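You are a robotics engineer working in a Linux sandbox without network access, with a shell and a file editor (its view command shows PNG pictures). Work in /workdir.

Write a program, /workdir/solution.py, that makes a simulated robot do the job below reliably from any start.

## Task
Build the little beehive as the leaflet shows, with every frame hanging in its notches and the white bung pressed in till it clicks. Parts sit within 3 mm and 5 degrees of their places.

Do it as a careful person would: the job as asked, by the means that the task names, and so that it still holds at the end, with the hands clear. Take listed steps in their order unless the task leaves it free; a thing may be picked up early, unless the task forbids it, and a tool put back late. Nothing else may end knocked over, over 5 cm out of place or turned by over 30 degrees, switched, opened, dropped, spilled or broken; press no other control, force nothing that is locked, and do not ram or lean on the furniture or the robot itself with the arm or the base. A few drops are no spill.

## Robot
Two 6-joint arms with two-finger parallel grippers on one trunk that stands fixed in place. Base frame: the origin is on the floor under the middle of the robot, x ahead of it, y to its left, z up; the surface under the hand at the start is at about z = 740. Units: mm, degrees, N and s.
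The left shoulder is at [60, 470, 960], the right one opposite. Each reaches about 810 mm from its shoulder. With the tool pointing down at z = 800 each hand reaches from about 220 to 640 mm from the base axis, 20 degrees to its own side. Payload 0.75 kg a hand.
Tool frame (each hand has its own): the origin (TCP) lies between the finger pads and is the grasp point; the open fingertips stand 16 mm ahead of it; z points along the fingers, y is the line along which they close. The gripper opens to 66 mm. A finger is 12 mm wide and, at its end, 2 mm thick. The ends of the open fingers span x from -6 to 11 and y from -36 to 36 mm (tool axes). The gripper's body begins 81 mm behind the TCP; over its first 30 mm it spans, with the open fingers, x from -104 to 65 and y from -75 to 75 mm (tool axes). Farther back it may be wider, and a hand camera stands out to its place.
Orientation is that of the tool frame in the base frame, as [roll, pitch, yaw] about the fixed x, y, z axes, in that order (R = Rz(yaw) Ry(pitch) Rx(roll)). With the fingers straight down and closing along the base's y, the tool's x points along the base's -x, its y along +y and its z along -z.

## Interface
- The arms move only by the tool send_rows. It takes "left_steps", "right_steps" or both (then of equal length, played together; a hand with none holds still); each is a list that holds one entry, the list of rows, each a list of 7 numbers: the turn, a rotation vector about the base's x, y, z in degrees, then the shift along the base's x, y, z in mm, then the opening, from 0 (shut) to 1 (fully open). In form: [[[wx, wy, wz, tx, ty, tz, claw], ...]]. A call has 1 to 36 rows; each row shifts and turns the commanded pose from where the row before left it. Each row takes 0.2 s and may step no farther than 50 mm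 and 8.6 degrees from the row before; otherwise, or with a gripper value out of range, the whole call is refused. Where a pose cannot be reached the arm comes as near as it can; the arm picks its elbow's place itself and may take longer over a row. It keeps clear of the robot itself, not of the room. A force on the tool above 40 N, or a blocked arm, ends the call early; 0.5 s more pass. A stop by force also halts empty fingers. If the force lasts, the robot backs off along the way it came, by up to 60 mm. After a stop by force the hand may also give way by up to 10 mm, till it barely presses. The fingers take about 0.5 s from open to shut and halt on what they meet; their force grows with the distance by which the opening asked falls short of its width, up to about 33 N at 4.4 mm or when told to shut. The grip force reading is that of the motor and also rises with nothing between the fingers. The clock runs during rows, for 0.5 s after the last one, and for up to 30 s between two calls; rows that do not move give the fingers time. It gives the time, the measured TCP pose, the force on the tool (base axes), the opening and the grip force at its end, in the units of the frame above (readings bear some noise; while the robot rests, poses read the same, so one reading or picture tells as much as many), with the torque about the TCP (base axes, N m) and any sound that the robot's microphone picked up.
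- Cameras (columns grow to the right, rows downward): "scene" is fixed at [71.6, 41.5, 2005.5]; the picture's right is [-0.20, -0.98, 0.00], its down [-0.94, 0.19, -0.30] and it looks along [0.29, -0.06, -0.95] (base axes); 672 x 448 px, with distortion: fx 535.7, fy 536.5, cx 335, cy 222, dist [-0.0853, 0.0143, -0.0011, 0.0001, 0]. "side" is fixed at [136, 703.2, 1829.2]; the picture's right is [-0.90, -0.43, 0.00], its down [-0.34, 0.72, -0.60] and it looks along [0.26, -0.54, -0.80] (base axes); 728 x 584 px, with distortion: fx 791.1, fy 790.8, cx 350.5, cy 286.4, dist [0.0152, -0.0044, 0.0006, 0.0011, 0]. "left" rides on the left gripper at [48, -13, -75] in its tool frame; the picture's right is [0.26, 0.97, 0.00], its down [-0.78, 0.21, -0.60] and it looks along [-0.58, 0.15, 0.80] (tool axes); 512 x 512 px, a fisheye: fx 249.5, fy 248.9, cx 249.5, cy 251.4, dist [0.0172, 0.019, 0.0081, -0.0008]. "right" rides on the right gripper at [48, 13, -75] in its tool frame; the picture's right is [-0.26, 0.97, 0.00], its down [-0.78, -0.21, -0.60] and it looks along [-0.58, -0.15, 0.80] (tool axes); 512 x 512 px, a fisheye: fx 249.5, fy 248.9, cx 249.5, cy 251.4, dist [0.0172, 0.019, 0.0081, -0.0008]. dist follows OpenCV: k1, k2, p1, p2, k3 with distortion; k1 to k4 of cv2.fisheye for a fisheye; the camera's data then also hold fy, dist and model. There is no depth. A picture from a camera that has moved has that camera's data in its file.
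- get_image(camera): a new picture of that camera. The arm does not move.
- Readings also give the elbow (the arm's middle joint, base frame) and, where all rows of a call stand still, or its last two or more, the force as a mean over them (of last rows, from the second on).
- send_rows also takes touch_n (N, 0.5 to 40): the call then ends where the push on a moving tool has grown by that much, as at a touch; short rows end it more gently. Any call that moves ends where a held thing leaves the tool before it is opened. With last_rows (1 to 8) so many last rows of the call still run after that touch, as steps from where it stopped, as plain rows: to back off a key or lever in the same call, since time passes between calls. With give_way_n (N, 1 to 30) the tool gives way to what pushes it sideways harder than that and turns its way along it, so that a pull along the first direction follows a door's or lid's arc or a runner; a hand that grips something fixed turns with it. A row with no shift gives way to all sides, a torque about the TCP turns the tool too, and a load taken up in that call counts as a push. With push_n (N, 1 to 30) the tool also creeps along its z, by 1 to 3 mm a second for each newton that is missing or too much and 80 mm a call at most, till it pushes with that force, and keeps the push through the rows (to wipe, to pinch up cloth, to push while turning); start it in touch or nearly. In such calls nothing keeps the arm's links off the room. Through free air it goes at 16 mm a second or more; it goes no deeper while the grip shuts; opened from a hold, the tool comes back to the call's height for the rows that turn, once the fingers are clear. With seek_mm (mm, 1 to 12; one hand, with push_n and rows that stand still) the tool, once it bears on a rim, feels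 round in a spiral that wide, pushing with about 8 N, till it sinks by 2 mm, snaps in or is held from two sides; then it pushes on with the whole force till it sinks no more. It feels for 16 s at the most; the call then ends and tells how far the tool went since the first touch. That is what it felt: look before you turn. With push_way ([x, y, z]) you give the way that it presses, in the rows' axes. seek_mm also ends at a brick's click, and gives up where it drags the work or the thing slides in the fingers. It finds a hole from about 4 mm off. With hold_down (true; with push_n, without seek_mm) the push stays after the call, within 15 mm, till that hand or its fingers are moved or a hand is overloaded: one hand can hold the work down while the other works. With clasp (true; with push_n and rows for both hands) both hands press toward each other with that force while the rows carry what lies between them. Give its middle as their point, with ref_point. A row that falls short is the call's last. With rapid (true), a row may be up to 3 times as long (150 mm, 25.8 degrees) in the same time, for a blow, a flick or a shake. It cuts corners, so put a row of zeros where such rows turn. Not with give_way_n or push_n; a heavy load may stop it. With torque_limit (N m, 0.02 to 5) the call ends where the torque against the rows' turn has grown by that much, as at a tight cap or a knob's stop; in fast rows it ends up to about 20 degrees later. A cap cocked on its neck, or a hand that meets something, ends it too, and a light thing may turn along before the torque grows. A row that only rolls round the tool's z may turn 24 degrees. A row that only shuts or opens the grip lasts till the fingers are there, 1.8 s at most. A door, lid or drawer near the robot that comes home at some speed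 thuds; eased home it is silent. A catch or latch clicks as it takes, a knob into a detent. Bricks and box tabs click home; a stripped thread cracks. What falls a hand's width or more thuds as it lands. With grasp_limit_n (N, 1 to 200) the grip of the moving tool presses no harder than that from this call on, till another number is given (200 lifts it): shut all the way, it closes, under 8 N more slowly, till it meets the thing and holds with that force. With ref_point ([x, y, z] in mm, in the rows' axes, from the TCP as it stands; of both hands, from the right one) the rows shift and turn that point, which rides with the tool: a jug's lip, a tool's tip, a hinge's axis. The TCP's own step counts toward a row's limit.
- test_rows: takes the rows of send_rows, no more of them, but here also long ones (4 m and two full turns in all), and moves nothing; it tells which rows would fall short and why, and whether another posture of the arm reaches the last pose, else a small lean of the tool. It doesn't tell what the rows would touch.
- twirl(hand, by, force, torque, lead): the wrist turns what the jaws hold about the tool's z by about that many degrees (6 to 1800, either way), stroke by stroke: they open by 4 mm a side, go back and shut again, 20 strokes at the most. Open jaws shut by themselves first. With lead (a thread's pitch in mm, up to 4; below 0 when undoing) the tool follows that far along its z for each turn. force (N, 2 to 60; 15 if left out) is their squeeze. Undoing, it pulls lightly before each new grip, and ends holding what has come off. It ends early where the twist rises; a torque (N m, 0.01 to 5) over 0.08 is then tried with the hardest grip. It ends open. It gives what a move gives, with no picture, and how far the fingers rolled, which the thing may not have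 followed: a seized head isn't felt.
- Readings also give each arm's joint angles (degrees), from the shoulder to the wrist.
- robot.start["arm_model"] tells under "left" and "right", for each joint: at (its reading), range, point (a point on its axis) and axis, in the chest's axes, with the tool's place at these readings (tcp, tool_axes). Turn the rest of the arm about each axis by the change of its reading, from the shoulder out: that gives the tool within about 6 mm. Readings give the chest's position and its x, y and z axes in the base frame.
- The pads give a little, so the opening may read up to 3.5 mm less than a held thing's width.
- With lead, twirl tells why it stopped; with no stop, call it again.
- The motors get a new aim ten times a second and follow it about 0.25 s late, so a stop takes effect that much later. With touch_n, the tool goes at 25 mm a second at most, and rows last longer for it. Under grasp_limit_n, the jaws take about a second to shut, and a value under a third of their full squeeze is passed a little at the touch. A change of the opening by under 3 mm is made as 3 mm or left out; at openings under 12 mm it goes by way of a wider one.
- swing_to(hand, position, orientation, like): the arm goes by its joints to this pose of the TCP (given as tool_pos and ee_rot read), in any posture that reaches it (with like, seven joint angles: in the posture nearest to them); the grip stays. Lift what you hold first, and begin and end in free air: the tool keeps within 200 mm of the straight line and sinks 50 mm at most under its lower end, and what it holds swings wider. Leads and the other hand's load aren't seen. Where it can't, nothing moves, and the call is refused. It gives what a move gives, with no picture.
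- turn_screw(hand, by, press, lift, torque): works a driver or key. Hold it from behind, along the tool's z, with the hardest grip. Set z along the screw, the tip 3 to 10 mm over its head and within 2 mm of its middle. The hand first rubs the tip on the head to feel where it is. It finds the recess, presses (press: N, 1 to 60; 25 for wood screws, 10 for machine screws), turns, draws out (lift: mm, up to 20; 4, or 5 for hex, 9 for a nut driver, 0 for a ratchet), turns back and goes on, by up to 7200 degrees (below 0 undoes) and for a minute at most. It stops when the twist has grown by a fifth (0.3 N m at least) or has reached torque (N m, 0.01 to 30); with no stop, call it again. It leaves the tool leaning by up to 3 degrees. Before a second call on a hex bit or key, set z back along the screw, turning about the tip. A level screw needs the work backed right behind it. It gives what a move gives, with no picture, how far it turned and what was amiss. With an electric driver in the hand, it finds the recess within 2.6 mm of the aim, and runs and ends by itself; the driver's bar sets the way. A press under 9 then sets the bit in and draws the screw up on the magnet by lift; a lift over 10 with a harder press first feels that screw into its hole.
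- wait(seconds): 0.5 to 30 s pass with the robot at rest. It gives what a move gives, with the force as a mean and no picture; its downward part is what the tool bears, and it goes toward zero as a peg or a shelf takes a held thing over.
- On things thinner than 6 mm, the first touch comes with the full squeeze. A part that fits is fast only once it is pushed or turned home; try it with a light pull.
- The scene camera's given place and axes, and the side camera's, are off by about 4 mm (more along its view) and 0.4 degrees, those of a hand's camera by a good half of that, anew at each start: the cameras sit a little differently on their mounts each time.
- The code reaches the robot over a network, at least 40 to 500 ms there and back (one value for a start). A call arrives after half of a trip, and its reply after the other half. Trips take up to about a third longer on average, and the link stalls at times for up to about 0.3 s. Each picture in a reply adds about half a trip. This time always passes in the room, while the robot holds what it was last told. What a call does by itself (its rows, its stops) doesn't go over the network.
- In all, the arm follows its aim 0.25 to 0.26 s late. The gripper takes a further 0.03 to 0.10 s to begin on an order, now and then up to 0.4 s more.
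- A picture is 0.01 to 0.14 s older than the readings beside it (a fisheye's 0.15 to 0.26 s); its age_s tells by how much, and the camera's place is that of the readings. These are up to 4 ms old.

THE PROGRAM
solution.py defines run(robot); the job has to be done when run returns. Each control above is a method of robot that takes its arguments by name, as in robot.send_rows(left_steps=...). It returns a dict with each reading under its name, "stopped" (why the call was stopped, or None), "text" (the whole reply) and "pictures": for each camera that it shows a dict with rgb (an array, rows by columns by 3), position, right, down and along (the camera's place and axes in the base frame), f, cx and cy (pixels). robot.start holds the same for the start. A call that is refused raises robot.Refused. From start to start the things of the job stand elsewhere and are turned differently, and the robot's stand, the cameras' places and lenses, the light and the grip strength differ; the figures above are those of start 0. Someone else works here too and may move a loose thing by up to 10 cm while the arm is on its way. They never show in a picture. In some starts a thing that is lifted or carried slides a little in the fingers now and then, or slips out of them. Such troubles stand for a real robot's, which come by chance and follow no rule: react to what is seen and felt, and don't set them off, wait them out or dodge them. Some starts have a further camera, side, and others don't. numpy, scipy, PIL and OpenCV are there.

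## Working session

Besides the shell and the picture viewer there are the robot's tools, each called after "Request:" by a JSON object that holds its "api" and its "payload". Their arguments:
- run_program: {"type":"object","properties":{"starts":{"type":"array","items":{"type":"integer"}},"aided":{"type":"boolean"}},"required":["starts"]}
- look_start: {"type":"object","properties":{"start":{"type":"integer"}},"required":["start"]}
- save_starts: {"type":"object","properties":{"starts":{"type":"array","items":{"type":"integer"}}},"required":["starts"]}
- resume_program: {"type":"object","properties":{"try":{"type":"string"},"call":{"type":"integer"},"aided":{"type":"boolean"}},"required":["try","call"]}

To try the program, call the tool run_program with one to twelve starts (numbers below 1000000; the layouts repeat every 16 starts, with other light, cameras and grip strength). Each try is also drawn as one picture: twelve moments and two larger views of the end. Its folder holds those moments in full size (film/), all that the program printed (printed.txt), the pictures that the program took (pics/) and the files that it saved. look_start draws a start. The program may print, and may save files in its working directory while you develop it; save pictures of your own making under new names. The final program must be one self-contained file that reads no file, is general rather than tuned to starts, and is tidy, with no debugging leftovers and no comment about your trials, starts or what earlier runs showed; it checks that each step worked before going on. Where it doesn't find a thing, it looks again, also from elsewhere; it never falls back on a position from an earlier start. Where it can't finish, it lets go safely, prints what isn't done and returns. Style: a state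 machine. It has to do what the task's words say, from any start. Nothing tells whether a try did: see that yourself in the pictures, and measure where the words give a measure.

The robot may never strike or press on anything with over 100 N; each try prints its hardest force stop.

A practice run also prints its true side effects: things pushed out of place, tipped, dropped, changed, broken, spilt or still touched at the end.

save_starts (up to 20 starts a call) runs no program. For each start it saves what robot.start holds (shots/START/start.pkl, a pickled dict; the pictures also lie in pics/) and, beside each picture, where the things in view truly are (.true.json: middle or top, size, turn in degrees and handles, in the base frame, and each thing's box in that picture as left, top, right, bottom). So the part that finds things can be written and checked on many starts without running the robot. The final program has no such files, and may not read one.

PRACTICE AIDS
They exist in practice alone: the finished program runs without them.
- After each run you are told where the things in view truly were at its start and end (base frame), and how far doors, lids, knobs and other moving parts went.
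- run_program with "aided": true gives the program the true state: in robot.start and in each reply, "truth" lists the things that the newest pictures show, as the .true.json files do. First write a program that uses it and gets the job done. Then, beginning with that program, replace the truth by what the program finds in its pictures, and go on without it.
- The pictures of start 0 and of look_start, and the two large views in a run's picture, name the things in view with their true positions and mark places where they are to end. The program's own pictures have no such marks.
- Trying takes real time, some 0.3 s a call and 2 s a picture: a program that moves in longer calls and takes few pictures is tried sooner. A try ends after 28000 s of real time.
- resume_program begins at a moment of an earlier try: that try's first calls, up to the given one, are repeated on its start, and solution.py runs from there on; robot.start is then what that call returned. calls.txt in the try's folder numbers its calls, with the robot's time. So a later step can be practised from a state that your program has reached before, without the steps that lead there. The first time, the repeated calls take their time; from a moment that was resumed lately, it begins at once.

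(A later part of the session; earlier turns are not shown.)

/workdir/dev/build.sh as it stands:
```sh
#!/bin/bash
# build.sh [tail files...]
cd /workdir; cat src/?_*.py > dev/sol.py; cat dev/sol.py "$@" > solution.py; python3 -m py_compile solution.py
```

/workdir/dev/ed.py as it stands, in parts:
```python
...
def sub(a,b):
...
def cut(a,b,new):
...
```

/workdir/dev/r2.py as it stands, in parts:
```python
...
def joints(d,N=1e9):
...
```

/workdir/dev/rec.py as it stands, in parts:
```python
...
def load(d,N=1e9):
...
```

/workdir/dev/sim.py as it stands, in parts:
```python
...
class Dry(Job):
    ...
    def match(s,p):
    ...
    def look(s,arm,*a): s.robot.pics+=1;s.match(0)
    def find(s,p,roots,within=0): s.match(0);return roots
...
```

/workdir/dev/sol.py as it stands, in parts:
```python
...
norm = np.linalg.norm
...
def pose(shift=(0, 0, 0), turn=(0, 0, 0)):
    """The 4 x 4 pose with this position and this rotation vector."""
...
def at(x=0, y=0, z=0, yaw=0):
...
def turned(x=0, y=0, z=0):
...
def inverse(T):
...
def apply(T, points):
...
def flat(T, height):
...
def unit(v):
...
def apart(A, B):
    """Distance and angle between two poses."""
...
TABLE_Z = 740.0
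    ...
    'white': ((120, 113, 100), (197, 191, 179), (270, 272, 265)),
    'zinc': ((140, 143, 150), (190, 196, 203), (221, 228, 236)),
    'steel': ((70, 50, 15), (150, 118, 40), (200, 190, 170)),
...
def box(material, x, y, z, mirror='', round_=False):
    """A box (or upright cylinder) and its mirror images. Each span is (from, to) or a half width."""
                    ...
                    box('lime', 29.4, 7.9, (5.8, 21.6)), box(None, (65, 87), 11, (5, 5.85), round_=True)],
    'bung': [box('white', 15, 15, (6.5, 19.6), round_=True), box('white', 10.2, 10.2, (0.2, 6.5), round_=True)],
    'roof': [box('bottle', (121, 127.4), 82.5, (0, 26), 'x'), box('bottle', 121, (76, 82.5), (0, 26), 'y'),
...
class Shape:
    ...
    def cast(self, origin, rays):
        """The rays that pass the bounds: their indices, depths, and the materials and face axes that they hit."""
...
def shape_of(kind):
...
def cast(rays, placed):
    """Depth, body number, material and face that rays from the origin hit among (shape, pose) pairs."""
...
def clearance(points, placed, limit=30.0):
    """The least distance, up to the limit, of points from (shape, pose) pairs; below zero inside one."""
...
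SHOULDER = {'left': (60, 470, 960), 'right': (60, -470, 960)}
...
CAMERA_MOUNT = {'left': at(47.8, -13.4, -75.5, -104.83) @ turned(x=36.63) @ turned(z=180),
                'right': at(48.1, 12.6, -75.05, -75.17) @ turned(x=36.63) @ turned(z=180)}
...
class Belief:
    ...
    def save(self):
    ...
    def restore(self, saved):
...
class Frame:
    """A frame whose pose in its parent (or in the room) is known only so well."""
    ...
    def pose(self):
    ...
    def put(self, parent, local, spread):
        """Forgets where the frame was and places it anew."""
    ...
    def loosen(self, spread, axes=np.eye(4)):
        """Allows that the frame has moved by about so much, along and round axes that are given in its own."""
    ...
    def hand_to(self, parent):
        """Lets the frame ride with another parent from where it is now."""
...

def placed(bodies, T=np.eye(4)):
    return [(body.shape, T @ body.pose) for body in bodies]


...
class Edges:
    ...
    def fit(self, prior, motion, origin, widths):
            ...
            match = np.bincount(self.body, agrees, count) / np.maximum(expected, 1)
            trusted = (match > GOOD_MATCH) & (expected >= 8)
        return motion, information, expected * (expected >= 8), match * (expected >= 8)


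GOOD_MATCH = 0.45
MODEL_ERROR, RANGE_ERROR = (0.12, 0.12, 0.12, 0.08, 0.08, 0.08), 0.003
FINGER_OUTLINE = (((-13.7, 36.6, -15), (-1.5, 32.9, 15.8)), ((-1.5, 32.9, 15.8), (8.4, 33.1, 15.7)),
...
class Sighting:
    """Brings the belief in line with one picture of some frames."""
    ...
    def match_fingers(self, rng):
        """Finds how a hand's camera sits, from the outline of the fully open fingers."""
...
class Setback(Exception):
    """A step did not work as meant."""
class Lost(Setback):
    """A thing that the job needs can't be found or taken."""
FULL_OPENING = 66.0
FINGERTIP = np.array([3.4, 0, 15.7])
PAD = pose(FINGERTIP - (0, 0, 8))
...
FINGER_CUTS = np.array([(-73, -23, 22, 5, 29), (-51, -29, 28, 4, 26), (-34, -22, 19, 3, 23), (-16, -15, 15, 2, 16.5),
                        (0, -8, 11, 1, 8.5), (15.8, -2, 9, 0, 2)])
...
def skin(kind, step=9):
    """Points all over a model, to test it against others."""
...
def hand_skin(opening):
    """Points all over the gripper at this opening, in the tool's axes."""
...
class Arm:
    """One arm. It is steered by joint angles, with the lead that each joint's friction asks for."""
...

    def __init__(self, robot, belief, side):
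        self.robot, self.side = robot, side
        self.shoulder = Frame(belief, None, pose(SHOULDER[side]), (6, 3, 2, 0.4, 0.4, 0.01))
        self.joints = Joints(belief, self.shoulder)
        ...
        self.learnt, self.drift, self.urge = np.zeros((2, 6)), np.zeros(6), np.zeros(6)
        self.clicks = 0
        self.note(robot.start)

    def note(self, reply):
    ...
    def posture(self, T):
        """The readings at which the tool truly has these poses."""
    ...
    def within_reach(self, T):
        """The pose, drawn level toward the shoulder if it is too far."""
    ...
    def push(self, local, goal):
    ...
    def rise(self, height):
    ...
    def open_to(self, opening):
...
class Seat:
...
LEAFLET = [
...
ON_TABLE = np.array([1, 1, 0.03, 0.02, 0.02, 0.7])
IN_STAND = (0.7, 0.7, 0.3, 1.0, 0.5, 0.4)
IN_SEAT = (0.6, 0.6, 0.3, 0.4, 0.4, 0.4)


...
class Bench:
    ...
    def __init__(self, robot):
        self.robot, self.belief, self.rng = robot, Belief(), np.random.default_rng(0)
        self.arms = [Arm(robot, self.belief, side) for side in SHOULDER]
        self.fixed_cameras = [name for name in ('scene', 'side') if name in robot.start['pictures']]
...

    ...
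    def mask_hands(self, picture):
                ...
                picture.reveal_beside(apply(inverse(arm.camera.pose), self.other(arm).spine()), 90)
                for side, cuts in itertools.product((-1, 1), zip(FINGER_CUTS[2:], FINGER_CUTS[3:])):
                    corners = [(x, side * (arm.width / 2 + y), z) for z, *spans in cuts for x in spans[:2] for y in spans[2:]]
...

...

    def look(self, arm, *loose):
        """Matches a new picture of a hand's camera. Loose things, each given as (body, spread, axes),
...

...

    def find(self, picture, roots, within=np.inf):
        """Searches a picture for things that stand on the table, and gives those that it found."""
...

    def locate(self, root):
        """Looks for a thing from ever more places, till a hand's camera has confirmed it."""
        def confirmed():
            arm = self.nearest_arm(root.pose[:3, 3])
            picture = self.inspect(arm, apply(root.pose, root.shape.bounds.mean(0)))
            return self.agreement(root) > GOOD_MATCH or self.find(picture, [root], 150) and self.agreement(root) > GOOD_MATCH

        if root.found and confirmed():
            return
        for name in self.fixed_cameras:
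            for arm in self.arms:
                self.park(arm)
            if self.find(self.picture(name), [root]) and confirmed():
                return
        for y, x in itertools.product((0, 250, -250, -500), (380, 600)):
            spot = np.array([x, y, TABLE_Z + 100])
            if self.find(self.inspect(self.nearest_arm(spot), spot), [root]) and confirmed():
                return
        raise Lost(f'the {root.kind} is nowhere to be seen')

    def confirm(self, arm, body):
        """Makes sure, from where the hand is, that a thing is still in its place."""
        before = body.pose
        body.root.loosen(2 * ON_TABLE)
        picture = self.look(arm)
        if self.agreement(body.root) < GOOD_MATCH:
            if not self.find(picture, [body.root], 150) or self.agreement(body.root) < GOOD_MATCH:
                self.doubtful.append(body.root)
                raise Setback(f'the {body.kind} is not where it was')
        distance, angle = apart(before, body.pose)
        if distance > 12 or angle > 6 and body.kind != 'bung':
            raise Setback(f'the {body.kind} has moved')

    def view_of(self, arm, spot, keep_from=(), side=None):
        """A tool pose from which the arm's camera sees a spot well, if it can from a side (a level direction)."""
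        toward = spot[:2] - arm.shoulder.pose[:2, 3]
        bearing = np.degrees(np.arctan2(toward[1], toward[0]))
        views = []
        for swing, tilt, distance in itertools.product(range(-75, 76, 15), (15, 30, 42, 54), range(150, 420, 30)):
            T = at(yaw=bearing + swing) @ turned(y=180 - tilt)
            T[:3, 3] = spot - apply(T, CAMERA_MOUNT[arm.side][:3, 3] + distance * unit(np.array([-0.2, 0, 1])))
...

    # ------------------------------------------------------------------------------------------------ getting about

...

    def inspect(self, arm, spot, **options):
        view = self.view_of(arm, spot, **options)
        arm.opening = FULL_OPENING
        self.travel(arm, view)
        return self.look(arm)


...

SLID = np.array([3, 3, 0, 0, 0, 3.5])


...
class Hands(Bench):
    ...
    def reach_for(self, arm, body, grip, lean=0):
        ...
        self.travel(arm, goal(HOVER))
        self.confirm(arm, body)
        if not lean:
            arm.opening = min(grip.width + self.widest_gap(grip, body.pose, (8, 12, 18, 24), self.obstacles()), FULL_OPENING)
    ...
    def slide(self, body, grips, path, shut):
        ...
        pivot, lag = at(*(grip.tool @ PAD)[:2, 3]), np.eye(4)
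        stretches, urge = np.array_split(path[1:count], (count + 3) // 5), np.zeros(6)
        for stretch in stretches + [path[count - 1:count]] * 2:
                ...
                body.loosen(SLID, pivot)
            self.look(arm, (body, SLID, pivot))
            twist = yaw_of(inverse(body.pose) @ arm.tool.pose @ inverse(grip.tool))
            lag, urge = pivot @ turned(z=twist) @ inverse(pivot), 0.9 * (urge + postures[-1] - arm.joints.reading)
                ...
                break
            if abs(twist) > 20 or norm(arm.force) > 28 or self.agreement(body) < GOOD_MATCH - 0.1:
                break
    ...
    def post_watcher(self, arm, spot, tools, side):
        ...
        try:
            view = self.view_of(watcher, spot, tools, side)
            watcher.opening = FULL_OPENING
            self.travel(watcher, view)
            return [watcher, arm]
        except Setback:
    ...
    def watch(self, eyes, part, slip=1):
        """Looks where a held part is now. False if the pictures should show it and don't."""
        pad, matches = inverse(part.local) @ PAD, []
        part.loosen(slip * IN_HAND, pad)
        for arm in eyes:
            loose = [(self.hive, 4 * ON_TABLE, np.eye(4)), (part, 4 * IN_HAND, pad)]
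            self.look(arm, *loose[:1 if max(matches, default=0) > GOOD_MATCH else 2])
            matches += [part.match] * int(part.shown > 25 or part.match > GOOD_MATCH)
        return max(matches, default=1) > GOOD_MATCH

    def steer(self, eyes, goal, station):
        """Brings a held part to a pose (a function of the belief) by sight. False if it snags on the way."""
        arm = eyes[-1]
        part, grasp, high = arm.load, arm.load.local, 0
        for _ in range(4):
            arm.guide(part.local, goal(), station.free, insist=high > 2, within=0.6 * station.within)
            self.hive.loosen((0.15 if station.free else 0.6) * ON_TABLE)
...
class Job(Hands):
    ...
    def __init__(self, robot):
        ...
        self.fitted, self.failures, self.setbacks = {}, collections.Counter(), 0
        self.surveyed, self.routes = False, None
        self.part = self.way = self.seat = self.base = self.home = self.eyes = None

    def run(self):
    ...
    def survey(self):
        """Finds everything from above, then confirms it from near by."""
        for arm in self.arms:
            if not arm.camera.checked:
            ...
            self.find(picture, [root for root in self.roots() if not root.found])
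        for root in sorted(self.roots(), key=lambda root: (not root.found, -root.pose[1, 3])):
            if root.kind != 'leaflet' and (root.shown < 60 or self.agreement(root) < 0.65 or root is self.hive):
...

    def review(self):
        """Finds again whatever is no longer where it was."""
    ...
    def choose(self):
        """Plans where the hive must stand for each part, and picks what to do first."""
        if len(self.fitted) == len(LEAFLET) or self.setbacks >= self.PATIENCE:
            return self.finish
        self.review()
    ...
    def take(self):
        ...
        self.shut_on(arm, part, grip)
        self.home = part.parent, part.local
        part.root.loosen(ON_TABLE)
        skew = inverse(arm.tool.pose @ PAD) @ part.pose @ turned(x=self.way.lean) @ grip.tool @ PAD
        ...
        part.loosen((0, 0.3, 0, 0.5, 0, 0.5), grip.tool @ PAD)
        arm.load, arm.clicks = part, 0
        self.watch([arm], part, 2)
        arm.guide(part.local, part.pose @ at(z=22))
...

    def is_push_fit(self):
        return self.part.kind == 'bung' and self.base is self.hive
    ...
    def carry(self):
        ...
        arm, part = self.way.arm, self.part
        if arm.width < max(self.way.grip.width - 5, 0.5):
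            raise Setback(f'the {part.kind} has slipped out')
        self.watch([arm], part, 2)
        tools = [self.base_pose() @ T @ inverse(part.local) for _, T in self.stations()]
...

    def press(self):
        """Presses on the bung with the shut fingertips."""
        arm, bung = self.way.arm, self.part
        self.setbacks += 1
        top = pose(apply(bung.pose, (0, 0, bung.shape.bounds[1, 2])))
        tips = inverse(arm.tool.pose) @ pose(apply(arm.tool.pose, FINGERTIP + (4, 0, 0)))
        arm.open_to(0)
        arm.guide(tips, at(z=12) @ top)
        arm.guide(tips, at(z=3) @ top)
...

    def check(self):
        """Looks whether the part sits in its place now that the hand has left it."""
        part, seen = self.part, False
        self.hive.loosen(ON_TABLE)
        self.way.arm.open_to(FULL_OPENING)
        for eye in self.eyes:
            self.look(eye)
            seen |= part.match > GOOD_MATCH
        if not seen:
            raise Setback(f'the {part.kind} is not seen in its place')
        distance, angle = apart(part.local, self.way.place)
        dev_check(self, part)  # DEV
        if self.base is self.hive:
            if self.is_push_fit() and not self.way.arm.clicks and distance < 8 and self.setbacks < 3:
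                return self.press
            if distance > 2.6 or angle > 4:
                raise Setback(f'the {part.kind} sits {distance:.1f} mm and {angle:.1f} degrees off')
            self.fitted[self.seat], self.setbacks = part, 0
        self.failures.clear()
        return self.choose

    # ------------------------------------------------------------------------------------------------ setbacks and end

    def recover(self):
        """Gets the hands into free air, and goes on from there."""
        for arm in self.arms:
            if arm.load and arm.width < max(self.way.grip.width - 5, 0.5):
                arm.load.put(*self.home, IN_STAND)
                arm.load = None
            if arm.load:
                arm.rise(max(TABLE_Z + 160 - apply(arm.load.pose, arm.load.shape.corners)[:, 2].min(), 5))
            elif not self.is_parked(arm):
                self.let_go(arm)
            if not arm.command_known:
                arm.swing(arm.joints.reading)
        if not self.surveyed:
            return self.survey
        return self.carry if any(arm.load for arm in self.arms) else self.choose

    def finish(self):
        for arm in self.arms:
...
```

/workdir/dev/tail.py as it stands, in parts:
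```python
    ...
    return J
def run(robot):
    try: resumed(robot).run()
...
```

View /workdir/dev/a.png

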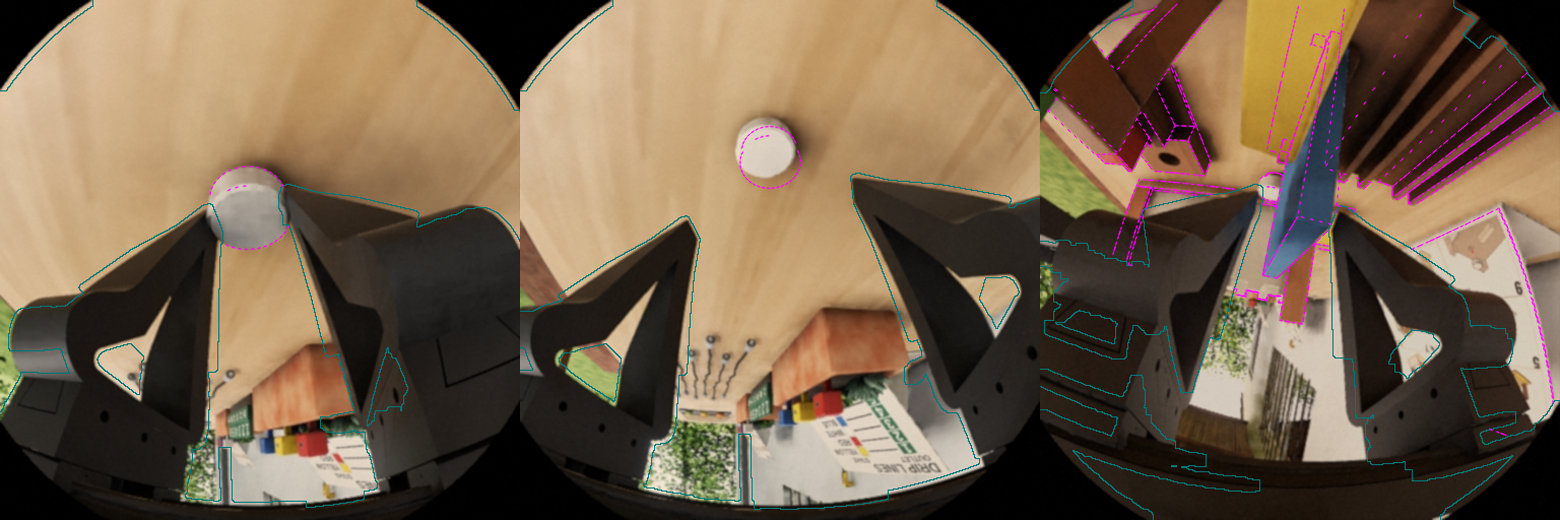

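```bash
cd /workdir/dev; cat ed.py; cat > /tmp/e.py <<'E'
import sys;sys.path.insert(0,'/workdir/dev')
from ed import *
sub("""    'zinc': (""","""    'ivory': ((95, 78, 62), (170, 165, 155), (270, 272, 265)),
    'zinc': (""")
sub("""[box('white', 15, 15, (6.5, 19.6), round_=True), box('white', 10.2""","""[box('ivory', 15, 15, (6.5, 19.6), round_=True), box('ivory', 10.2""")
sub("""def placed(bodies, T=np.eye(4)):""","""def shown(bodies):
    return sum(body.shown for body in bodies)


def agreement(bodies):
    \"\"\"What part of the edges of some bodies the last picture confirmed.\"\"\"
    return sum(body.match * body.shown for body in bodies) / max(shown(bodies), 1)


def placed(bodies, T=np.eye(4)):""")
sub("trusted = (match > GOOD_MATCH) & (expected >= 8)","trusted = np.interp(match, (POOR_MATCH + 0.08, GOOD_MATCH), (0, 1)) * (expected >= 8)")
sub("GOOD_MATCH = 0.45\n","POOR_MATCH, GOOD_MATCH = 0.24, 0.45\n")
sub("""    def __init__(self, robot, belief, side):
        self.robot, self.side = robot, side
        self.shoulder = Frame(belief, None, pose(SHOULDER[side]), (6, 3, 2, 0.4, 0.4, 0.01))""","""    def __init__(self, robot, trunk, side):
        self.robot, self.side, belief = robot, side, trunk.belief
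        self.shoulder = Frame(belief, trunk, pose(SHOULDER[side]), (3, 2, 2, 0.4, 0.4, 0.01))""")
sub("        self.clicks = 0\n        self.note(robot.start)","        self.clicks, self.calibrated = 0, False\n        self.note(robot.start)")
sub("""        self.arms = [Arm(robot, self.belief, side) for side in SHOULDER]""","""        trunk = Frame(self.belief, None, np.eye(4), (11, 7, 1, 0.01, 0.01, 0.3))
        self.arms = [Arm(robot, trunk, side) for side in SHOULDER]""")
sub("""IN_STAND = (0.7, 0.7, 0.3, 1.0, 0.5, 0.4)
IN_SEAT = (0.6, 0.6, 0.3, 0.4, 0.4, 0.4)
""","""IN_STAND = np.array([0.7, 0.7, 0.3, 1.0, 0.5, 0.4])
ARM_DRIFT = (0.3, 0.3, 0.4, 0.7, 0.7, 0.7)

# A frame may have moved by about this spread, round and along these axes, from where it was or from some guesses.
Doubt = collections.namedtuple('Doubt', 'frame spread guesses axes', defaults=((), np.eye(4)))
""")
sub("zip(FINGER_CUTS[2:], FINGER_CUTS[3:])","zip(FINGER_CUTS[1:], FINGER_CUTS[2:])")
cut("    def look(self, arm, *loose):","    def find(self, picture, roots",'''    def look(self, arm, *doubts):
        """Matches a new picture of a hand's camera. Where it doesn't agree, the doubts are tried one by one."""
        picture = self.picture(arm.side)
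        if not arm.camera.checked and arm.width > FULL_OPENING - 0.5:
            arm.camera.checked = Sighting(picture, [arm.tool]).match_fingers(self.rng)
        standing = self.besides(*(each.tool for each in self.arms))
        before = self.belief.save()
        self.match(picture)
        for doubt in doubts:
            before = self.rematch(picture, before, doubt, self.group(doubt.frame))
        if agreement(standing) < GOOD_MATCH:
            self.rematch(picture, before, Doubt(arm.joints, ARM_DRIFT, [np.eye(4)] * 3), standing)
        arm.calibrated |= agreement(standing) > GOOD_MATCH and shown(standing) > 150
        if not arm.calibrated:
            self.belief.restore(before)
        return picture

    def rematch(self, picture, before, doubt, judged):
        """Matches a picture anew from each guess till the judged bodies agree. Gives the belief that led to the best."""
        best = agreement(judged), before, self.belief.save()
        for number, guess in enumerate([np.eye(4), *doubt.guesses]):
            if best[0] > GOOD_MATCH + 0.1 * (number == 0) or shown(judged) < 20:
                break
            self.belief.restore(before)
            doubt.frame.local = doubt.frame.local @ doubt.axes @ guess @ inverse(doubt.axes)
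            doubt.frame.loosen(doubt.spread, doubt.axes)
            start = self.belief.save()
            self.match(picture)
            if agreement(judged) - (1 + 2 * bool(number)) / max(shown(judged), 1) > max(best[0] + 0.08, GOOD_MATCH - 0.05):
                best = agreement(judged), start, self.belief.save()
            self.belief.restore(best[2])
        return best[1]

    def agreement(self, root):
        return agreement(self.group(root))

    def sees(self, root):
        return max(self.agreement(root), root.match * (root.shown > 80)) > GOOD_MATCH

''')
cut("    def locate(self, root):","    # ------------------------------------------------------------------------------------------------ getting about",'''    def locate(self, root):
        """Looks for a thing from ever more places, till a hand's camera has confirmed it."""
        def confirmed(side=None):
            picture = self.inspect(self.nearest_arm(root.pose[:3, 3]), root, side)
            return self.sees(root) or self.find(picture, [root], 150) and self.sees(root)

        if root.found and confirmed():
            return
        for name in self.fixed_cameras:
            for arm in self.arms:
                self.park(arm)
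            if self.find(self.picture(name), [root]) and (confirmed(unit(self.rng.normal(size=2))) or confirmed()):
                return
        for y, x in itertools.product((0, 250, -250, -500), (380, 600)):
            arm = self.nearest_arm((x, y, TABLE_Z))
            self.post(arm, self.view_of(arm, np.array([x, y, TABLE_Z + 100]), root))
            if self.find(self.look(arm), [root]) and confirmed():
                return
        raise Lost(f'the {root.kind} is nowhere to be seen')

    def confirm(self, arm, body, search=True):
        """Makes sure, from where the hand is, that a thing is still in its place."""
        before, root = body.pose, body.root
        doubts = [Doubt(root, 5 * ON_TABLE)]
        root.loosen(2 * ON_TABLE)
        if body is not root:
            body.loosen(0.5 * IN_STAND)
            doubts.append(Doubt(body, 4 * IN_STAND, [turned(x=-7.5), turned(x=7.5), at(-12), at(12)]))
        picture = self.look(arm, *doubts)
        if search and not (self.sees(root) or self.sees(body)):
            self.find(picture, [root], 150)
        if max(self.agreement(root), body.match) < (GOOD_MATCH - 0.05 if search else POOR_MATCH):
            self.doubtful.append(root)
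            raise Setback(f'the {body.kind} is not where it was')
        distance, angle = apart(before, body.pose)
        if distance > 12 or angle > 6 and body.kind != 'bung':
            raise Setback(f'the {body.kind} has moved')

    def view_of(self, arm, spot, root, keep_from=(), side=None):
        """A tool pose from which the arm's camera sees a spot on a thing, if it can from a side (a level direction)."""
        toward = spot[:2] - arm.shoulder.pose[:2, 3]
        bearing = np.degrees(np.arctan2(toward[1], toward[0]))
        views = []
        for swing, tilt, distance in itertools.product(range(-75, 76, 15), (15, 30, 42, 54), range(150, 420, 30)):
            T = at(yaw=bearing + swing) @ turned(y=180 - tilt)
            T[:3, 3] = spot - apply(T, CAMERA_MOUNT[arm.side][:3, 3] + distance * unit(np.array([-0.2, 0, 1])))
            askew = 0 if side is None else 1 + unit(T[:2, 2]) @ side[:2]
            views.append((distance / 100 + abs(tilt - 45) / 40 + askew + 0.5 * effort(arm.posture(T)), T))
        hands = [(shape_of('hand'), T) for T in (self.other(arm).tool.pose, *keep_from)]
        things, screens = placed(self.besides(arm.tool)), placed(self.besides(root, *(each.tool for each in self.arms)))
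        sights, best = spot + np.array(list(itertools.product((-30, 0, 30), (-30, 0, 30), [0]))), (np.inf, None)
        for cost, T in sorted(views, key=lambda view: view[0]):
            if cost >= best[0]:
                break
            points, eye = apply(T, hand_skin(FULL_OPENING)), apply(T, CAMERA_MOUNT[arm.side][:3, 3])
            depth = cast(unit(sights - eye), [(shape, pose(-eye) @ S) for shape, S in screens])[0]
            cost += 4 * np.mean(depth < norm(sights - eye, axis=1))
            if cost < best[0] and clearance(points, things, 40) >= 40 and clearance(points, hands, 55) >= 55:
                best = cost, T
        if best[1] is None:
            raise Setback(f'the {arm.side} hand finds no place to look from')
        return best[1]

''')
sub("""    def inspect(self, arm, spot, **options):
        view = self.view_of(arm, spot, **options)
        arm.opening = FULL_OPENING
        self.travel(arm, view)
        return self.look(arm)
""","""    def post(self, arm, goal):
        arm.opening = FULL_OPENING
        self.travel(arm, goal)

    def inspect(self, arm, body, side=None, doubts=()):
        corners = np.vstack([apply(part.pose, part.shape.corners) for part in self.group(body)])
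        self.post(arm, self.view_of(arm, (corners.min(0) + corners.max(0)) / 2, body.root, side=side))
        return self.look(arm, *doubts)
""")
sub("""        arm.opening = FULL_OPENING
        self.travel(arm, goal(HOVER))
""","""        self.post(arm, goal(HOVER))
""")
sub("""        self.confirm(arm, body)
        if apart(arm.tool.pose @ tips, goal(0) @ tips)[0] > 1.2:""","""        self.confirm(arm, body, search=False)
        if apart(arm.tool.pose @ tips, goal(0) @ tips)[0] > 1.2:""")
sub("""        stretches, urge =""","""        doubt = Doubt(body, SLID, [turned(z=angle) for angle in (-7, 7, -14, 14)], pivot)
        stretches, urge =""")
sub("""            self.look(arm, (body, SLID, pivot))
            twist""","""            self.look(arm, doubt)
            twist""")
sub("""            if abs(twist) > 20 or norm(arm.force) > 28 or self.agreement(body) < GOOD_MATCH - 0.1:""","""            prised_open = shut and arm.width > grip.width + 3
            if abs(twist) > 20 or prised_open or norm(arm.force) > 28 or self.agreement(body) < GOOD_MATCH - 0.1:""")
sub("""        self.look(arm, (body, SLID, pivot))
        if self.agreement(body) < GOOD_MATCH:""","""        self.look(arm, doubt)
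        if not self.sees(body):""")
sub("""            view = self.view_of(watcher, spot, tools, side)
            watcher.opening = FULL_OPENING
            self.travel(watcher, view)
""","""            self.post(watcher, self.view_of(watcher, spot, self.hive, tools, side))
""")
cut("        pad, matches = inverse(part.local) @ PAD, []","    def steer(",'''        pad, matches = inverse(part.local) @ PAD, []
        down = -part.parent.pose[2, :3] * (1, 0, 1)
        guesses = [pose(8 * down), pose(16 * down)] + [turned(y=angle) for angle in (-13, 13, -26, 26)]
        doubts = [Doubt(self.hive, 4 * ON_TABLE), Doubt(part, 4 * IN_HAND, guesses, pad)]
        part.loosen(slip * IN_HAND, pad)
        for arm in eyes:
            self.look(arm, *doubts[:1 if max(matches, default=0) > GOOD_MATCH else 2])
            matches += [part.match] * int(part.shown > 25 or part.match > GOOD_MATCH)
        return max(matches, default=1) > POOR_MATCH

''')
E
python3 /tmp/e.py; ./build.sh dev/tail.py; cat sim.py; grep -n 'hand \[' ../runs/013_start48/log.txt | tail -4 | cut -c1-160; grep -A14 '== take bung' ../runs/013_start48/log.txt | cut -c1-200 | head -40
```

```text
import glob
def sub(a,b):
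    fs=[f for f in glob.glob('/workdir/src/*.py')+['/workdir/dev/tail.py'] if a in open(f).read()]
    assert len(fs)==1,(a,fs);s=open(fs[0]).read();assert s.count(a)==1,(a,s.count(a));open(fs[0],'w').write(s.replace(a,b))
def cut(a,b,new):
    fs=[f for f in glob.glob('/workdir/src/*.py')+['/workdir/dev/tail.py'] if a in open(f).read()]
    assert len(fs)==1,(a,fs);s=open(fs[0]).read();assert s.count(a)==1,(a,s.count(a));i=s.index(a);j=s.index(b,i+1) if b else len(s);open(fs[0],'w').write(s[:i]+new+s[j:])
"""kinematic dry run of the whole job: sim.py layouts..."""
import sys,os,pickle,time,multiprocessing as mp,traceback
sys.path[:0]=['/workdir','/workdir/dev'];os.makedirs('/tmp/sim',exist_ok=True);os.chdir('/workdir/dev')
import fit0
os.chdir('/tmp/sim')
import solution as S
from solution import *
os.chdir('/workdir/dev')
KIND={'side':'side wall','end':'end wall','entrance':'entrance wall','crown':'crown board'}
LEAF=[(741,-156,-8),(742,10,-4),(721,-3,4),(683,-54,9),(699,-123,-7),(718,-39,-1),(712,110,2),(804,-63,1),(732,-91,2),(749,89,9),(752,87,-6),(727,-57,16),(742,-120,12),(692,-24,1),(722,-50,1),(761,17,-2)]
def seg(a,b,n=8): return np.linspace(a,b,n)
class Fake:
    class Refused(Exception): pass
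    def __init__(s,n): s.start=pickle.load(open(f'../shots/{n%32}/start.pkl','rb'));s.r={k:v for k,v in s.start.items() if k!='pictures'};s.r['stopped']=None;s.r['text']='';s.C={};s.q={};s.n=0;s.t=0;s.truth=None;s.hits={}
    def out(s,h):
        T=pose(SHOULDER[h])@links(s.q[h])[-1];s.r[h+'_tool_pos']=T[:3,3];s.r[h+'_ee_rot']=Rotation.from_matrix(T[:3,:3]).as_euler('xyz',degrees=True);s.n+=1;return dict(s.r)
    def swing_to(s,hand,position,orientation,like):
        s.C[hand]=pose(position,Rotation.from_euler('xyz',orientation,degrees=True).as_rotvec(degrees=True));s.q[hand]=joints_for(inverse(pose(SHOULDER[hand]))@s.C[hand]);return s.out(hand)
    def send_rows(s,**kw):
        h='left' if 'left_steps' in kw else 'right';J=s.J;arm=[a for a in J.arms if a.side==h][0];rows=kw[h+'_steps'][0]
        B=J.besides(arm.tool);o=J.other(arm);OL=[pose(SHOULDER[o.side])@L for L in links(s.q[o.side])]
        for row in rows:
            p=s.C[h][:3,3]+row[3:6];s.C[h]=pose(turn=row[:3])@s.C[h];s.C[h][:3,3]=p;s.t+=.2
            od=joints_for(inverse(pose(SHOULDER[h]))@s.C[h]);dn,up=arm.leads(s.q[h])-arm.learnt-arm.drift;s.q[h]=np.clip(s.q[h],od-up,od-dn)
            L=[pose(SHOULDER[h])@L for L in links(s.q[h])];P=apply(L[-1],hand_skin(round(max(arm.opening,arm.width))))
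            hit=lambda k,c:s.hits.__setitem__(k,min(s.hits.get(k,99),round(c)))
            if clearance(P,placed(B),0)<-1:
                for b in B:
                    c=clearance(P,placed([b]),0)
                    if c<-1: hit(f'{s.state}:{J.part and J.part.kind}:hand-{b.kind}',c)
            d=norm(np.vstack([seg(L[2][:3,3],L[3][:3,3]),seg(L[3][:3,3],L[5][:3,3])[:5]])[:,None]-np.vstack([seg(OL[2][:3,3],OL[3][:3,3]),seg(OL[3][:3,3],OL[5][:3,3])[:5]]),axis=2).min()
            if d<130: hit(f'{s.state}:arms',d-130)
            c=clearance(P,[(shape_of('hand'),OL[-1])],15)
            if c<15: hit(f'{s.state}:{J.part and J.part.kind}:hands',c)
        w=rows[-1][6]*66;s.r[h+'_gripper_width']=w if w>0 else s.held;s.t+=.7
        s.r['heard']='snap' if s.state=='insert' else ''
        return s.out(h)
class Dry(Job):
    def picture(s,name):
        s.robot.pics+=1
        if not s.surveyed: return Picture(s.robot.start['pictures'][name],s.cameras[name])
    def match(s,p):
        for b in s.bodies: b.shown,b.match=100,.9
    def look(s,arm,*a): s.robot.pics+=1;s.match(0)
    def find(s,p,roots,within=0): s.match(0);return roots
    def shut_on(s,arm,body,grip): s.robot.held=grip.width-.5;Job.shut_on(s,arm,body,grip)
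    def press(s): s.robot.held=0;return Job.press(s)
def job(n):
    t0=time.process_time();R=Fake(n);R.pics=0;S.REC[0]=R;S.LOG=open(f'/tmp/sim/{n}.txt','w');S.NTR[0]=0;J=R.J=Dry(R);out=[]
    for a in J.arms: a.camera.checked=True
    W=[(KIND.get(k,k),T) for k,T in fit0.world(fit0.truth(n%32))]
    for b in J.bodies:
        b.found=True
        if b.kind=='leaflet': b.local=at(*LEAF[n%16][:2],0,LEAF[n%16][2])@rest_pose('leaflet')
        elif not b.parent: b.local=[T for k,T in W if k==b.kind][0]
    rng=np.random.default_rng(n)
    if n>=32:
        for i in range(1000):
            b=J.body(rng.choice(MOVE));T=at(*rng.uniform(-100,100,2)*.8)@b.pose@at(yaw=rng.uniform(-25,25));known=cv2.convexHull(np.vstack([outline(*t) for t in placed(J.besides())]))[:,0]
            if norm((T-b.pose)[:2,3])>50 and TableMap(placed(J.besides(b)),known).room(np.array([[*apply(T,b.shape.bounds.mean(0))[:2],yaw_of(T)]]),np.ptp(b.shape.bounds,axis=0)[:2]/2)[0]>12: out.append(f'[{b.kind} {(T-b.pose)[:2,3]}]');b.local=T;break
    def st(J,state):
        R.state=k=state.__name__;dev_state(J,state)
        if k=='take': out.append('%s%s%.0f%s%s'%(J.part.kind[:3],J.way.arm.side[0].upper(),np.degrees(np.arccos(-J.way.grip.tool[2,2])),'/%d'%J.way.lean if J.way.lean else '','v%d'%J.way.slide if J.way.slide else ''))
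        if k in('set_aside','draw_near'): out.append(k.upper())
        if k=='slide_hive': out.append('(%.0f,%.0f,%.0f)'%tuple(J.routes[0][-1]-J.routes[0][0]))
    def tr(J,t): out.append(f'<{R.state}: {t}>');dev_trouble(J,t)
    S.dev_state=st;S.dev_trouble=tr;S.print=lambda *a,**k:print(*a,**k) if k else 0
    try: J.run()
    except RuntimeError: pass
    except Exception: out.append(traceback.format_exc()[-350:])
    return f"{n}: {len(J.fitted)} done t{R.t:.0f} calls{R.n} pics{R.pics} cpu{time.process_time()-t0:.0f} "+' '.join(out)+(f'\n     HITS {R.hits}' if R.hits else '')
MOVE=os.environ.get('MOVE','floor,feeder,bung,crown board,roof').split(',')
if __name__=='__main__':
    for r in mp.Pool(2).imap(job,[int(a) for a in sys.argv[1:]]): print(r,flush=True)
785:913 t1554   steer z45 miss [ 0.7  0.2  0.5 -0.0 -0.0  0.2] hand [-1.2  0.9 -0.0] Fz -2.5 T-B [ 0.5 -0.5 -0.5] tilt 0
788:919 t1562   steer z31 miss [0.2 0.8 0.4 0.1 0.1 0.1] hand [-1.2  0.9 -0.0] Fz -0.4 T-B [ 0.2  0.1 -0.4] tilt 0
791:922 t1565   steer z17 miss [-1.0 -0.4 -1.9 -0.3  0.4  0.2] hand [-1.2  0.9 -0.1] Fz -1.7 T-B [ 0.1  0.4 -0.1] tilt 0
794:925 t1568   steer z-0 miss [-0.8 -0.0  0.1 -0.1  0.3  0.2] hand [-1.2  0.9 -0.1] Fz 5.4 T-B [ 0.0 -0.0 -0.1] tilt 0
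932 t1575 == take bung left grip [ 8.5  4.9 27.0] tilt 50 lean 0 slide 0.0 cost 0.4
935 t1586   look left lea1.0 rac.8 sid.5 fra.5 fra.4 exc.8 cro1.0 flo.6 blo.7 bun.8
941 t1597   look left lea1.0 rac.7 sid.7 fra.6 fra.6 exc.7 cro.6 flo.6 blo.9 bun.5
944 t1599   look left lea.9 rac.8 sid.6 fra.7 fra.0 fra.0 exc.8 cro.4 flo.5 blo.9 bun.5
944 t1599   look left lea.9 rac.8 sid.6 fra.7 fra.0 fra.0 exc.8 cro.4 flo.5 blo.9 bun.5
944 t1599   look left lea.9 rac.8 sid.6 fra.7 fra.0 fra.0 exc.8 cro.4 flo.5 blo.9 bun.6
945 t1602 == carry bung 
946 t1602   look left lea.9 rac.8 sid.3 fra.6 exc.8 cro1.0 flo.5 blo.7
949 t1614   look right lea.8 rac.8 sid.6 cra.8 fra.8 fra.6 exc.7 cro.9 flo.8 bun.6
950 t1614   look left lea.8 roo.8 sid.9 cro.9 flo.8 bun.3
950 t1614 == insert bung 
950 t1614 TROUBLE the left arm is at the end of its reach
950 t1614 == recover bung 
954 t1621 == carry bung 
955 t1621   look left lea.8 roo.9 sid.9 cro.9 flo.8 bun.2
```

```bash
cd /workdir/dev; cat > /tmp/e.py <<'E'
import sys;sys.path.insert(0,'/workdir/dev')
from ed import *
sub("""        self.surveyed, self.routes = False, None
        self.part = self.way = self.seat = self.base = self.home = self.eyes = None
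""","""        self.resume, self.carries = self.survey, 0
        self.routes = self.part = self.way = self.seat = self.base = self.home = self.eyes = None
""")
sub('''        """Finds everything from above, then confirms it from near by."""
''','''        """Finds everything from above."""
''')
cut("        for root in sorted(self.roots(), key=lambda root: (not root.found, -root.pose[1, 3])):","    def review(self):",'''        return self.calibrate

    def calibrate(self):
        """Learns from near views how far the arms are from their readings, and confirms each thing."""
        unsure = [root for root in self.roots() if root.kind != 'leaflet']
        for arm in self.arms:
            marks, views = [root for root in self.roots() if root.found and root.kind not in ('leaflet', 'bung')], 0
            for mark in sorted(marks, key=lambda root: (root is not self.hive) * apart(root.pose, arm.shoulder.pose)[0]):
                if views < 2:
                    self.inspect(arm, mark)
                    views += arm.calibrated
                    unsure = [root for root in unsure if not views or root.shown < 60 or self.agreement(root) < 0.65]
            if not arm.calibrated:
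                raise Lost(f"the {arm.side} hand's camera doesn't recognise the kit")
        for root in sorted(unsure, key=lambda root: (not root.found, root.pose[1, 3])):
            if root.shown < 60 or self.agreement(root) < 0.65:
                self.locate(root)
        return self.choose

''')
sub("""        if len(self.fitted) == len(LEAFLET) or self.setbacks >= self.PATIENCE:
""","""        self.resume = self.choose
        if len(self.fitted) == len(LEAFLET) or self.setbacks >= self.PATIENCE:
""")
sub("""        self.home = part.parent, part.local
""","""        if part.parent is not self.hive:
            self.home = part.parent, flat(part.local, part.local[2, 3])
""")
sub("""        arm.load, arm.clicks = part, 0
""","""        arm.load, arm.clicks, self.resume, self.carries = part, 0, self.carry, 0
""")
sub("""    def is_push_fit(self):""","""    def holds(self):
        return self.way.arm.width > max(self.way.grip.width - 5, 0.5)

    def is_push_fit(self):""")
sub("""        if arm.width < max(self.way.grip.width - 5, 0.5):
            raise Setback(f'the {part.kind} has slipped out')
""","""        if not self.holds():
            raise Setback(f'the {part.kind} has slipped out')
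        self.carries += 1
        if self.carries > 2 and self.base is self.hive:
            return self.put_back
""")
cut("        for _ in range(4):\n            if all(self.steer(","    def press(self):",'''        for attempt in range(4):
            nudge = at(*self.rng.uniform(-0.8, 0.8, 2) * (attempt + self.carries > 2))
            if all(self.steer(self.eyes, lambda: self.base_pose() @ nudge @ T, station) for station, T in self.stations()):
                if self.is_push_fit():
                    self.way.arm.push(self.part.local, self.base_pose() @ self.way.place)
                return self.release
        raise Setback(f'the {self.part.kind} does not go in')

    def put_back(self):
        """Heads for where the part came from, so that it can be taken anew."""
        self.base, place = self.home
        depth = self.base.shape.bounds[1, 2] - apply(place, self.part.shape.bounds[0])[2] if self.base else 0
        self.seat = Seat(self.part.kind, place, [0], [in_air(depth + 16, 2), in_air(depth + 5, 0.8)])
        self.way = self.way._replace(place=place, slide=1)
        return self.carry

    def release(self):
        self.way.arm.load, self.resume = None, self.check
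        self.part.hand_to(self.base)
        place = inverse(self.base.pose) @ self.base_pose() @ self.way.place if self.base else self.way.place
        try:
            self.let_go(self.way.arm)
        finally:
            self.part.put(self.base, place, LET_GO if self.base else 2 * ON_TABLE)
        return self.check

''')
cut("    def check(self):","def run(robot):",'''    def check(self):
        """Looks whether the part sits in its place now that the hand has left it."""
        part, seen = self.part, False
        stuck = Doubt(part, 2.5 * LET_GO, [at(z=z) for z in (8, 18, 28, 38)]) if self.base else Doubt(part, 6 * ON_TABLE)
        self.hive.loosen(ON_TABLE)
        self.way.arm.open_to(FULL_OPENING)
        for eye in self.eyes:
            self.look(eye, Doubt(self.hive, 4 * ON_TABLE), *[stuck] * (not seen))
            seen = seen or self.sees(part)
        for eye in self.arms:
            if not seen:
                self.inspect(eye, part, part.pose[:2, 1] * -1 if part.kind == 'gate' else None, [stuck])
                seen = self.sees(part)
        if not seen:
            return self.seek
        distance, angle = apart(part.local, self.way.place)
        dev_check(self, part)  # DEV
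        if self.is_push_fit() and not self.way.arm.clicks and distance < 8 and self.setbacks < 4:
            return self.press
        self.resume = self.choose
        if self.base is self.hive:
            if distance > 2.6 or angle > 4:
                raise Setback(f'the {part.kind} sits {distance:.1f} mm and {angle:.1f} degrees off')
            self.fitted[self.seat], self.setbacks = part, 0
            self.failures.clear()
        return self.choose

    # ------------------------------------------------------------------------------------------------ setbacks and end

    def recover(self):
        """Gets the hands into free air, and goes on from there."""
        for arm in self.arms:
            if arm.load:
                arm.open_to(0)
                if not self.holds():
                    arm.load.hand_to(None)
                    arm.load, self.resume = None, self.follow_fall
            if arm.load:
                arm.rise(max(TABLE_Z + 160 - apply(arm.load.pose, arm.load.shape.corners)[:, 2].min(), 5))
            elif not self.is_parked(arm):
                self.let_go(arm)
            if not arm.command_known:
                arm.swing(arm.joints.reading)
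        return self.resume if self.setbacks < self.PATIENCE else self.finish

    def follow_fall(self):
        """A part that left the hand right over its stand or its seat has likely fallen into it."""
        for base, place in ((self.base, self.way.place), self.home):
            if base and norm((base.pose @ place - self.part.pose)[:2, 3]) < 20:
                self.part.put(base, place, LET_GO)
                self.base, self.way, self.eyes, self.resume = base, self.way._replace(place=place), [], self.check
                return self.check
        return self.seek

    def seek(self):
        """Searches the table for a part that has got away."""
        self.resume = self.seek
        self.part.put(None, flat(self.part.pose, TABLE_Z), 5 * ON_TABLE)
        self.locate(self.part)
        return self.choose

    def finish(self):
        """Sets down whatever is still held, and takes the hands clear."""
        for arm in self.arms:
            if arm.load:
                points = np.vstack([apply(arm.load.pose, skin(arm.load.kind)), apply(arm.tool.pose, hand_skin(round(arm.width)))])
                arm.rise(next(z for z in itertools.count(0, -2) if clearance(points + (0, 0, z), self.obstacles(arm.tool)) < 2))
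                arm.load.hand_to(None)
                self.let_go(arm)
        for arm in self.arms:
            self.park(arm)
        return None


''')
sub("""
SLID = np.array""","""LET_GO = np.array([1, 1, 2, 1, 1, 1])
SLID = np.array""")
sub("""        tips = inverse(arm.tool.pose) @ pose(apply(arm.tool.pose, FINGERTIP + (4, 0, 0)))
        arm.open_to(0)
""","""        tips = inverse(arm.tool.pose) @ pose(apply(arm.tool.pose, FINGERTIP + (4, 0, 0)))
        arm.open_to(0)
""")
sub("""        self.setbacks += 1
        top = pose(""","""        self.setbacks += 1
        self.post(arm, arm.within_reach(at(z=HOVER) @ self.hive.pose @ self.way.place @ self.way.grip.tool))
        self.look(arm)
        top = pose(""")
E
python3 /tmp/e.py; cat > build.sh <<'E'
#!/bin/bash
# build.sh [tail files...]   (no tail: clean build)
cd /workdir; cat src/?_*.py > dev/sol.py
if [ $# = 0 ]; then grep -v '# DEV$' dev/sol.py > solution.py; else cat dev/sol.py "$@" > solution.py; fi; python3 -m py_compile solution.py
E
./build.sh dev/tail.py; sed -i "s/if not s.surveyed: return Picture/if s.resume==s.survey: return Picture/; s/def look(s,arm,\*a): s.robot.pics+=1;s.match(0)/def look(s,arm,*a): s.robot.pics+=1;s.match(0);arm.calibrated=True/" sim.py; export OMP_NUM_THREADS=1 OPENBLAS_NUM_THREADS=1; python3 sim.py 1 7; python3 -m pyflakes sol.py 2>&1 | grep -v dev_ | head
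```

```text
1: 14 done t794 calls289 pics290 cpu54 (0,50,15) sidL50v30 (-50,20,-38) sidL30/7 endL60v30 entL20 gatL30 feeR20 excL40 fraL30 fraL20 fraL20 fraL20 croR30 bunR20 DRAW_NEAR rooR40
7: 14 done t970 calls338 pics302 cpu81 (-50,0,105) sidL60v40 sidL50/13v30 (30,40,-112) endL40v30 (-10,0,172) (-50,80,68) entL50v30 SET_ASIDE feeR10 (-110,10,0) gatL30 feeR30 excL60 fraL40v4 fraL40 fraL30 fraL30 croR20 bunL50 rooR20
python3.13: No module named pyflakes
```

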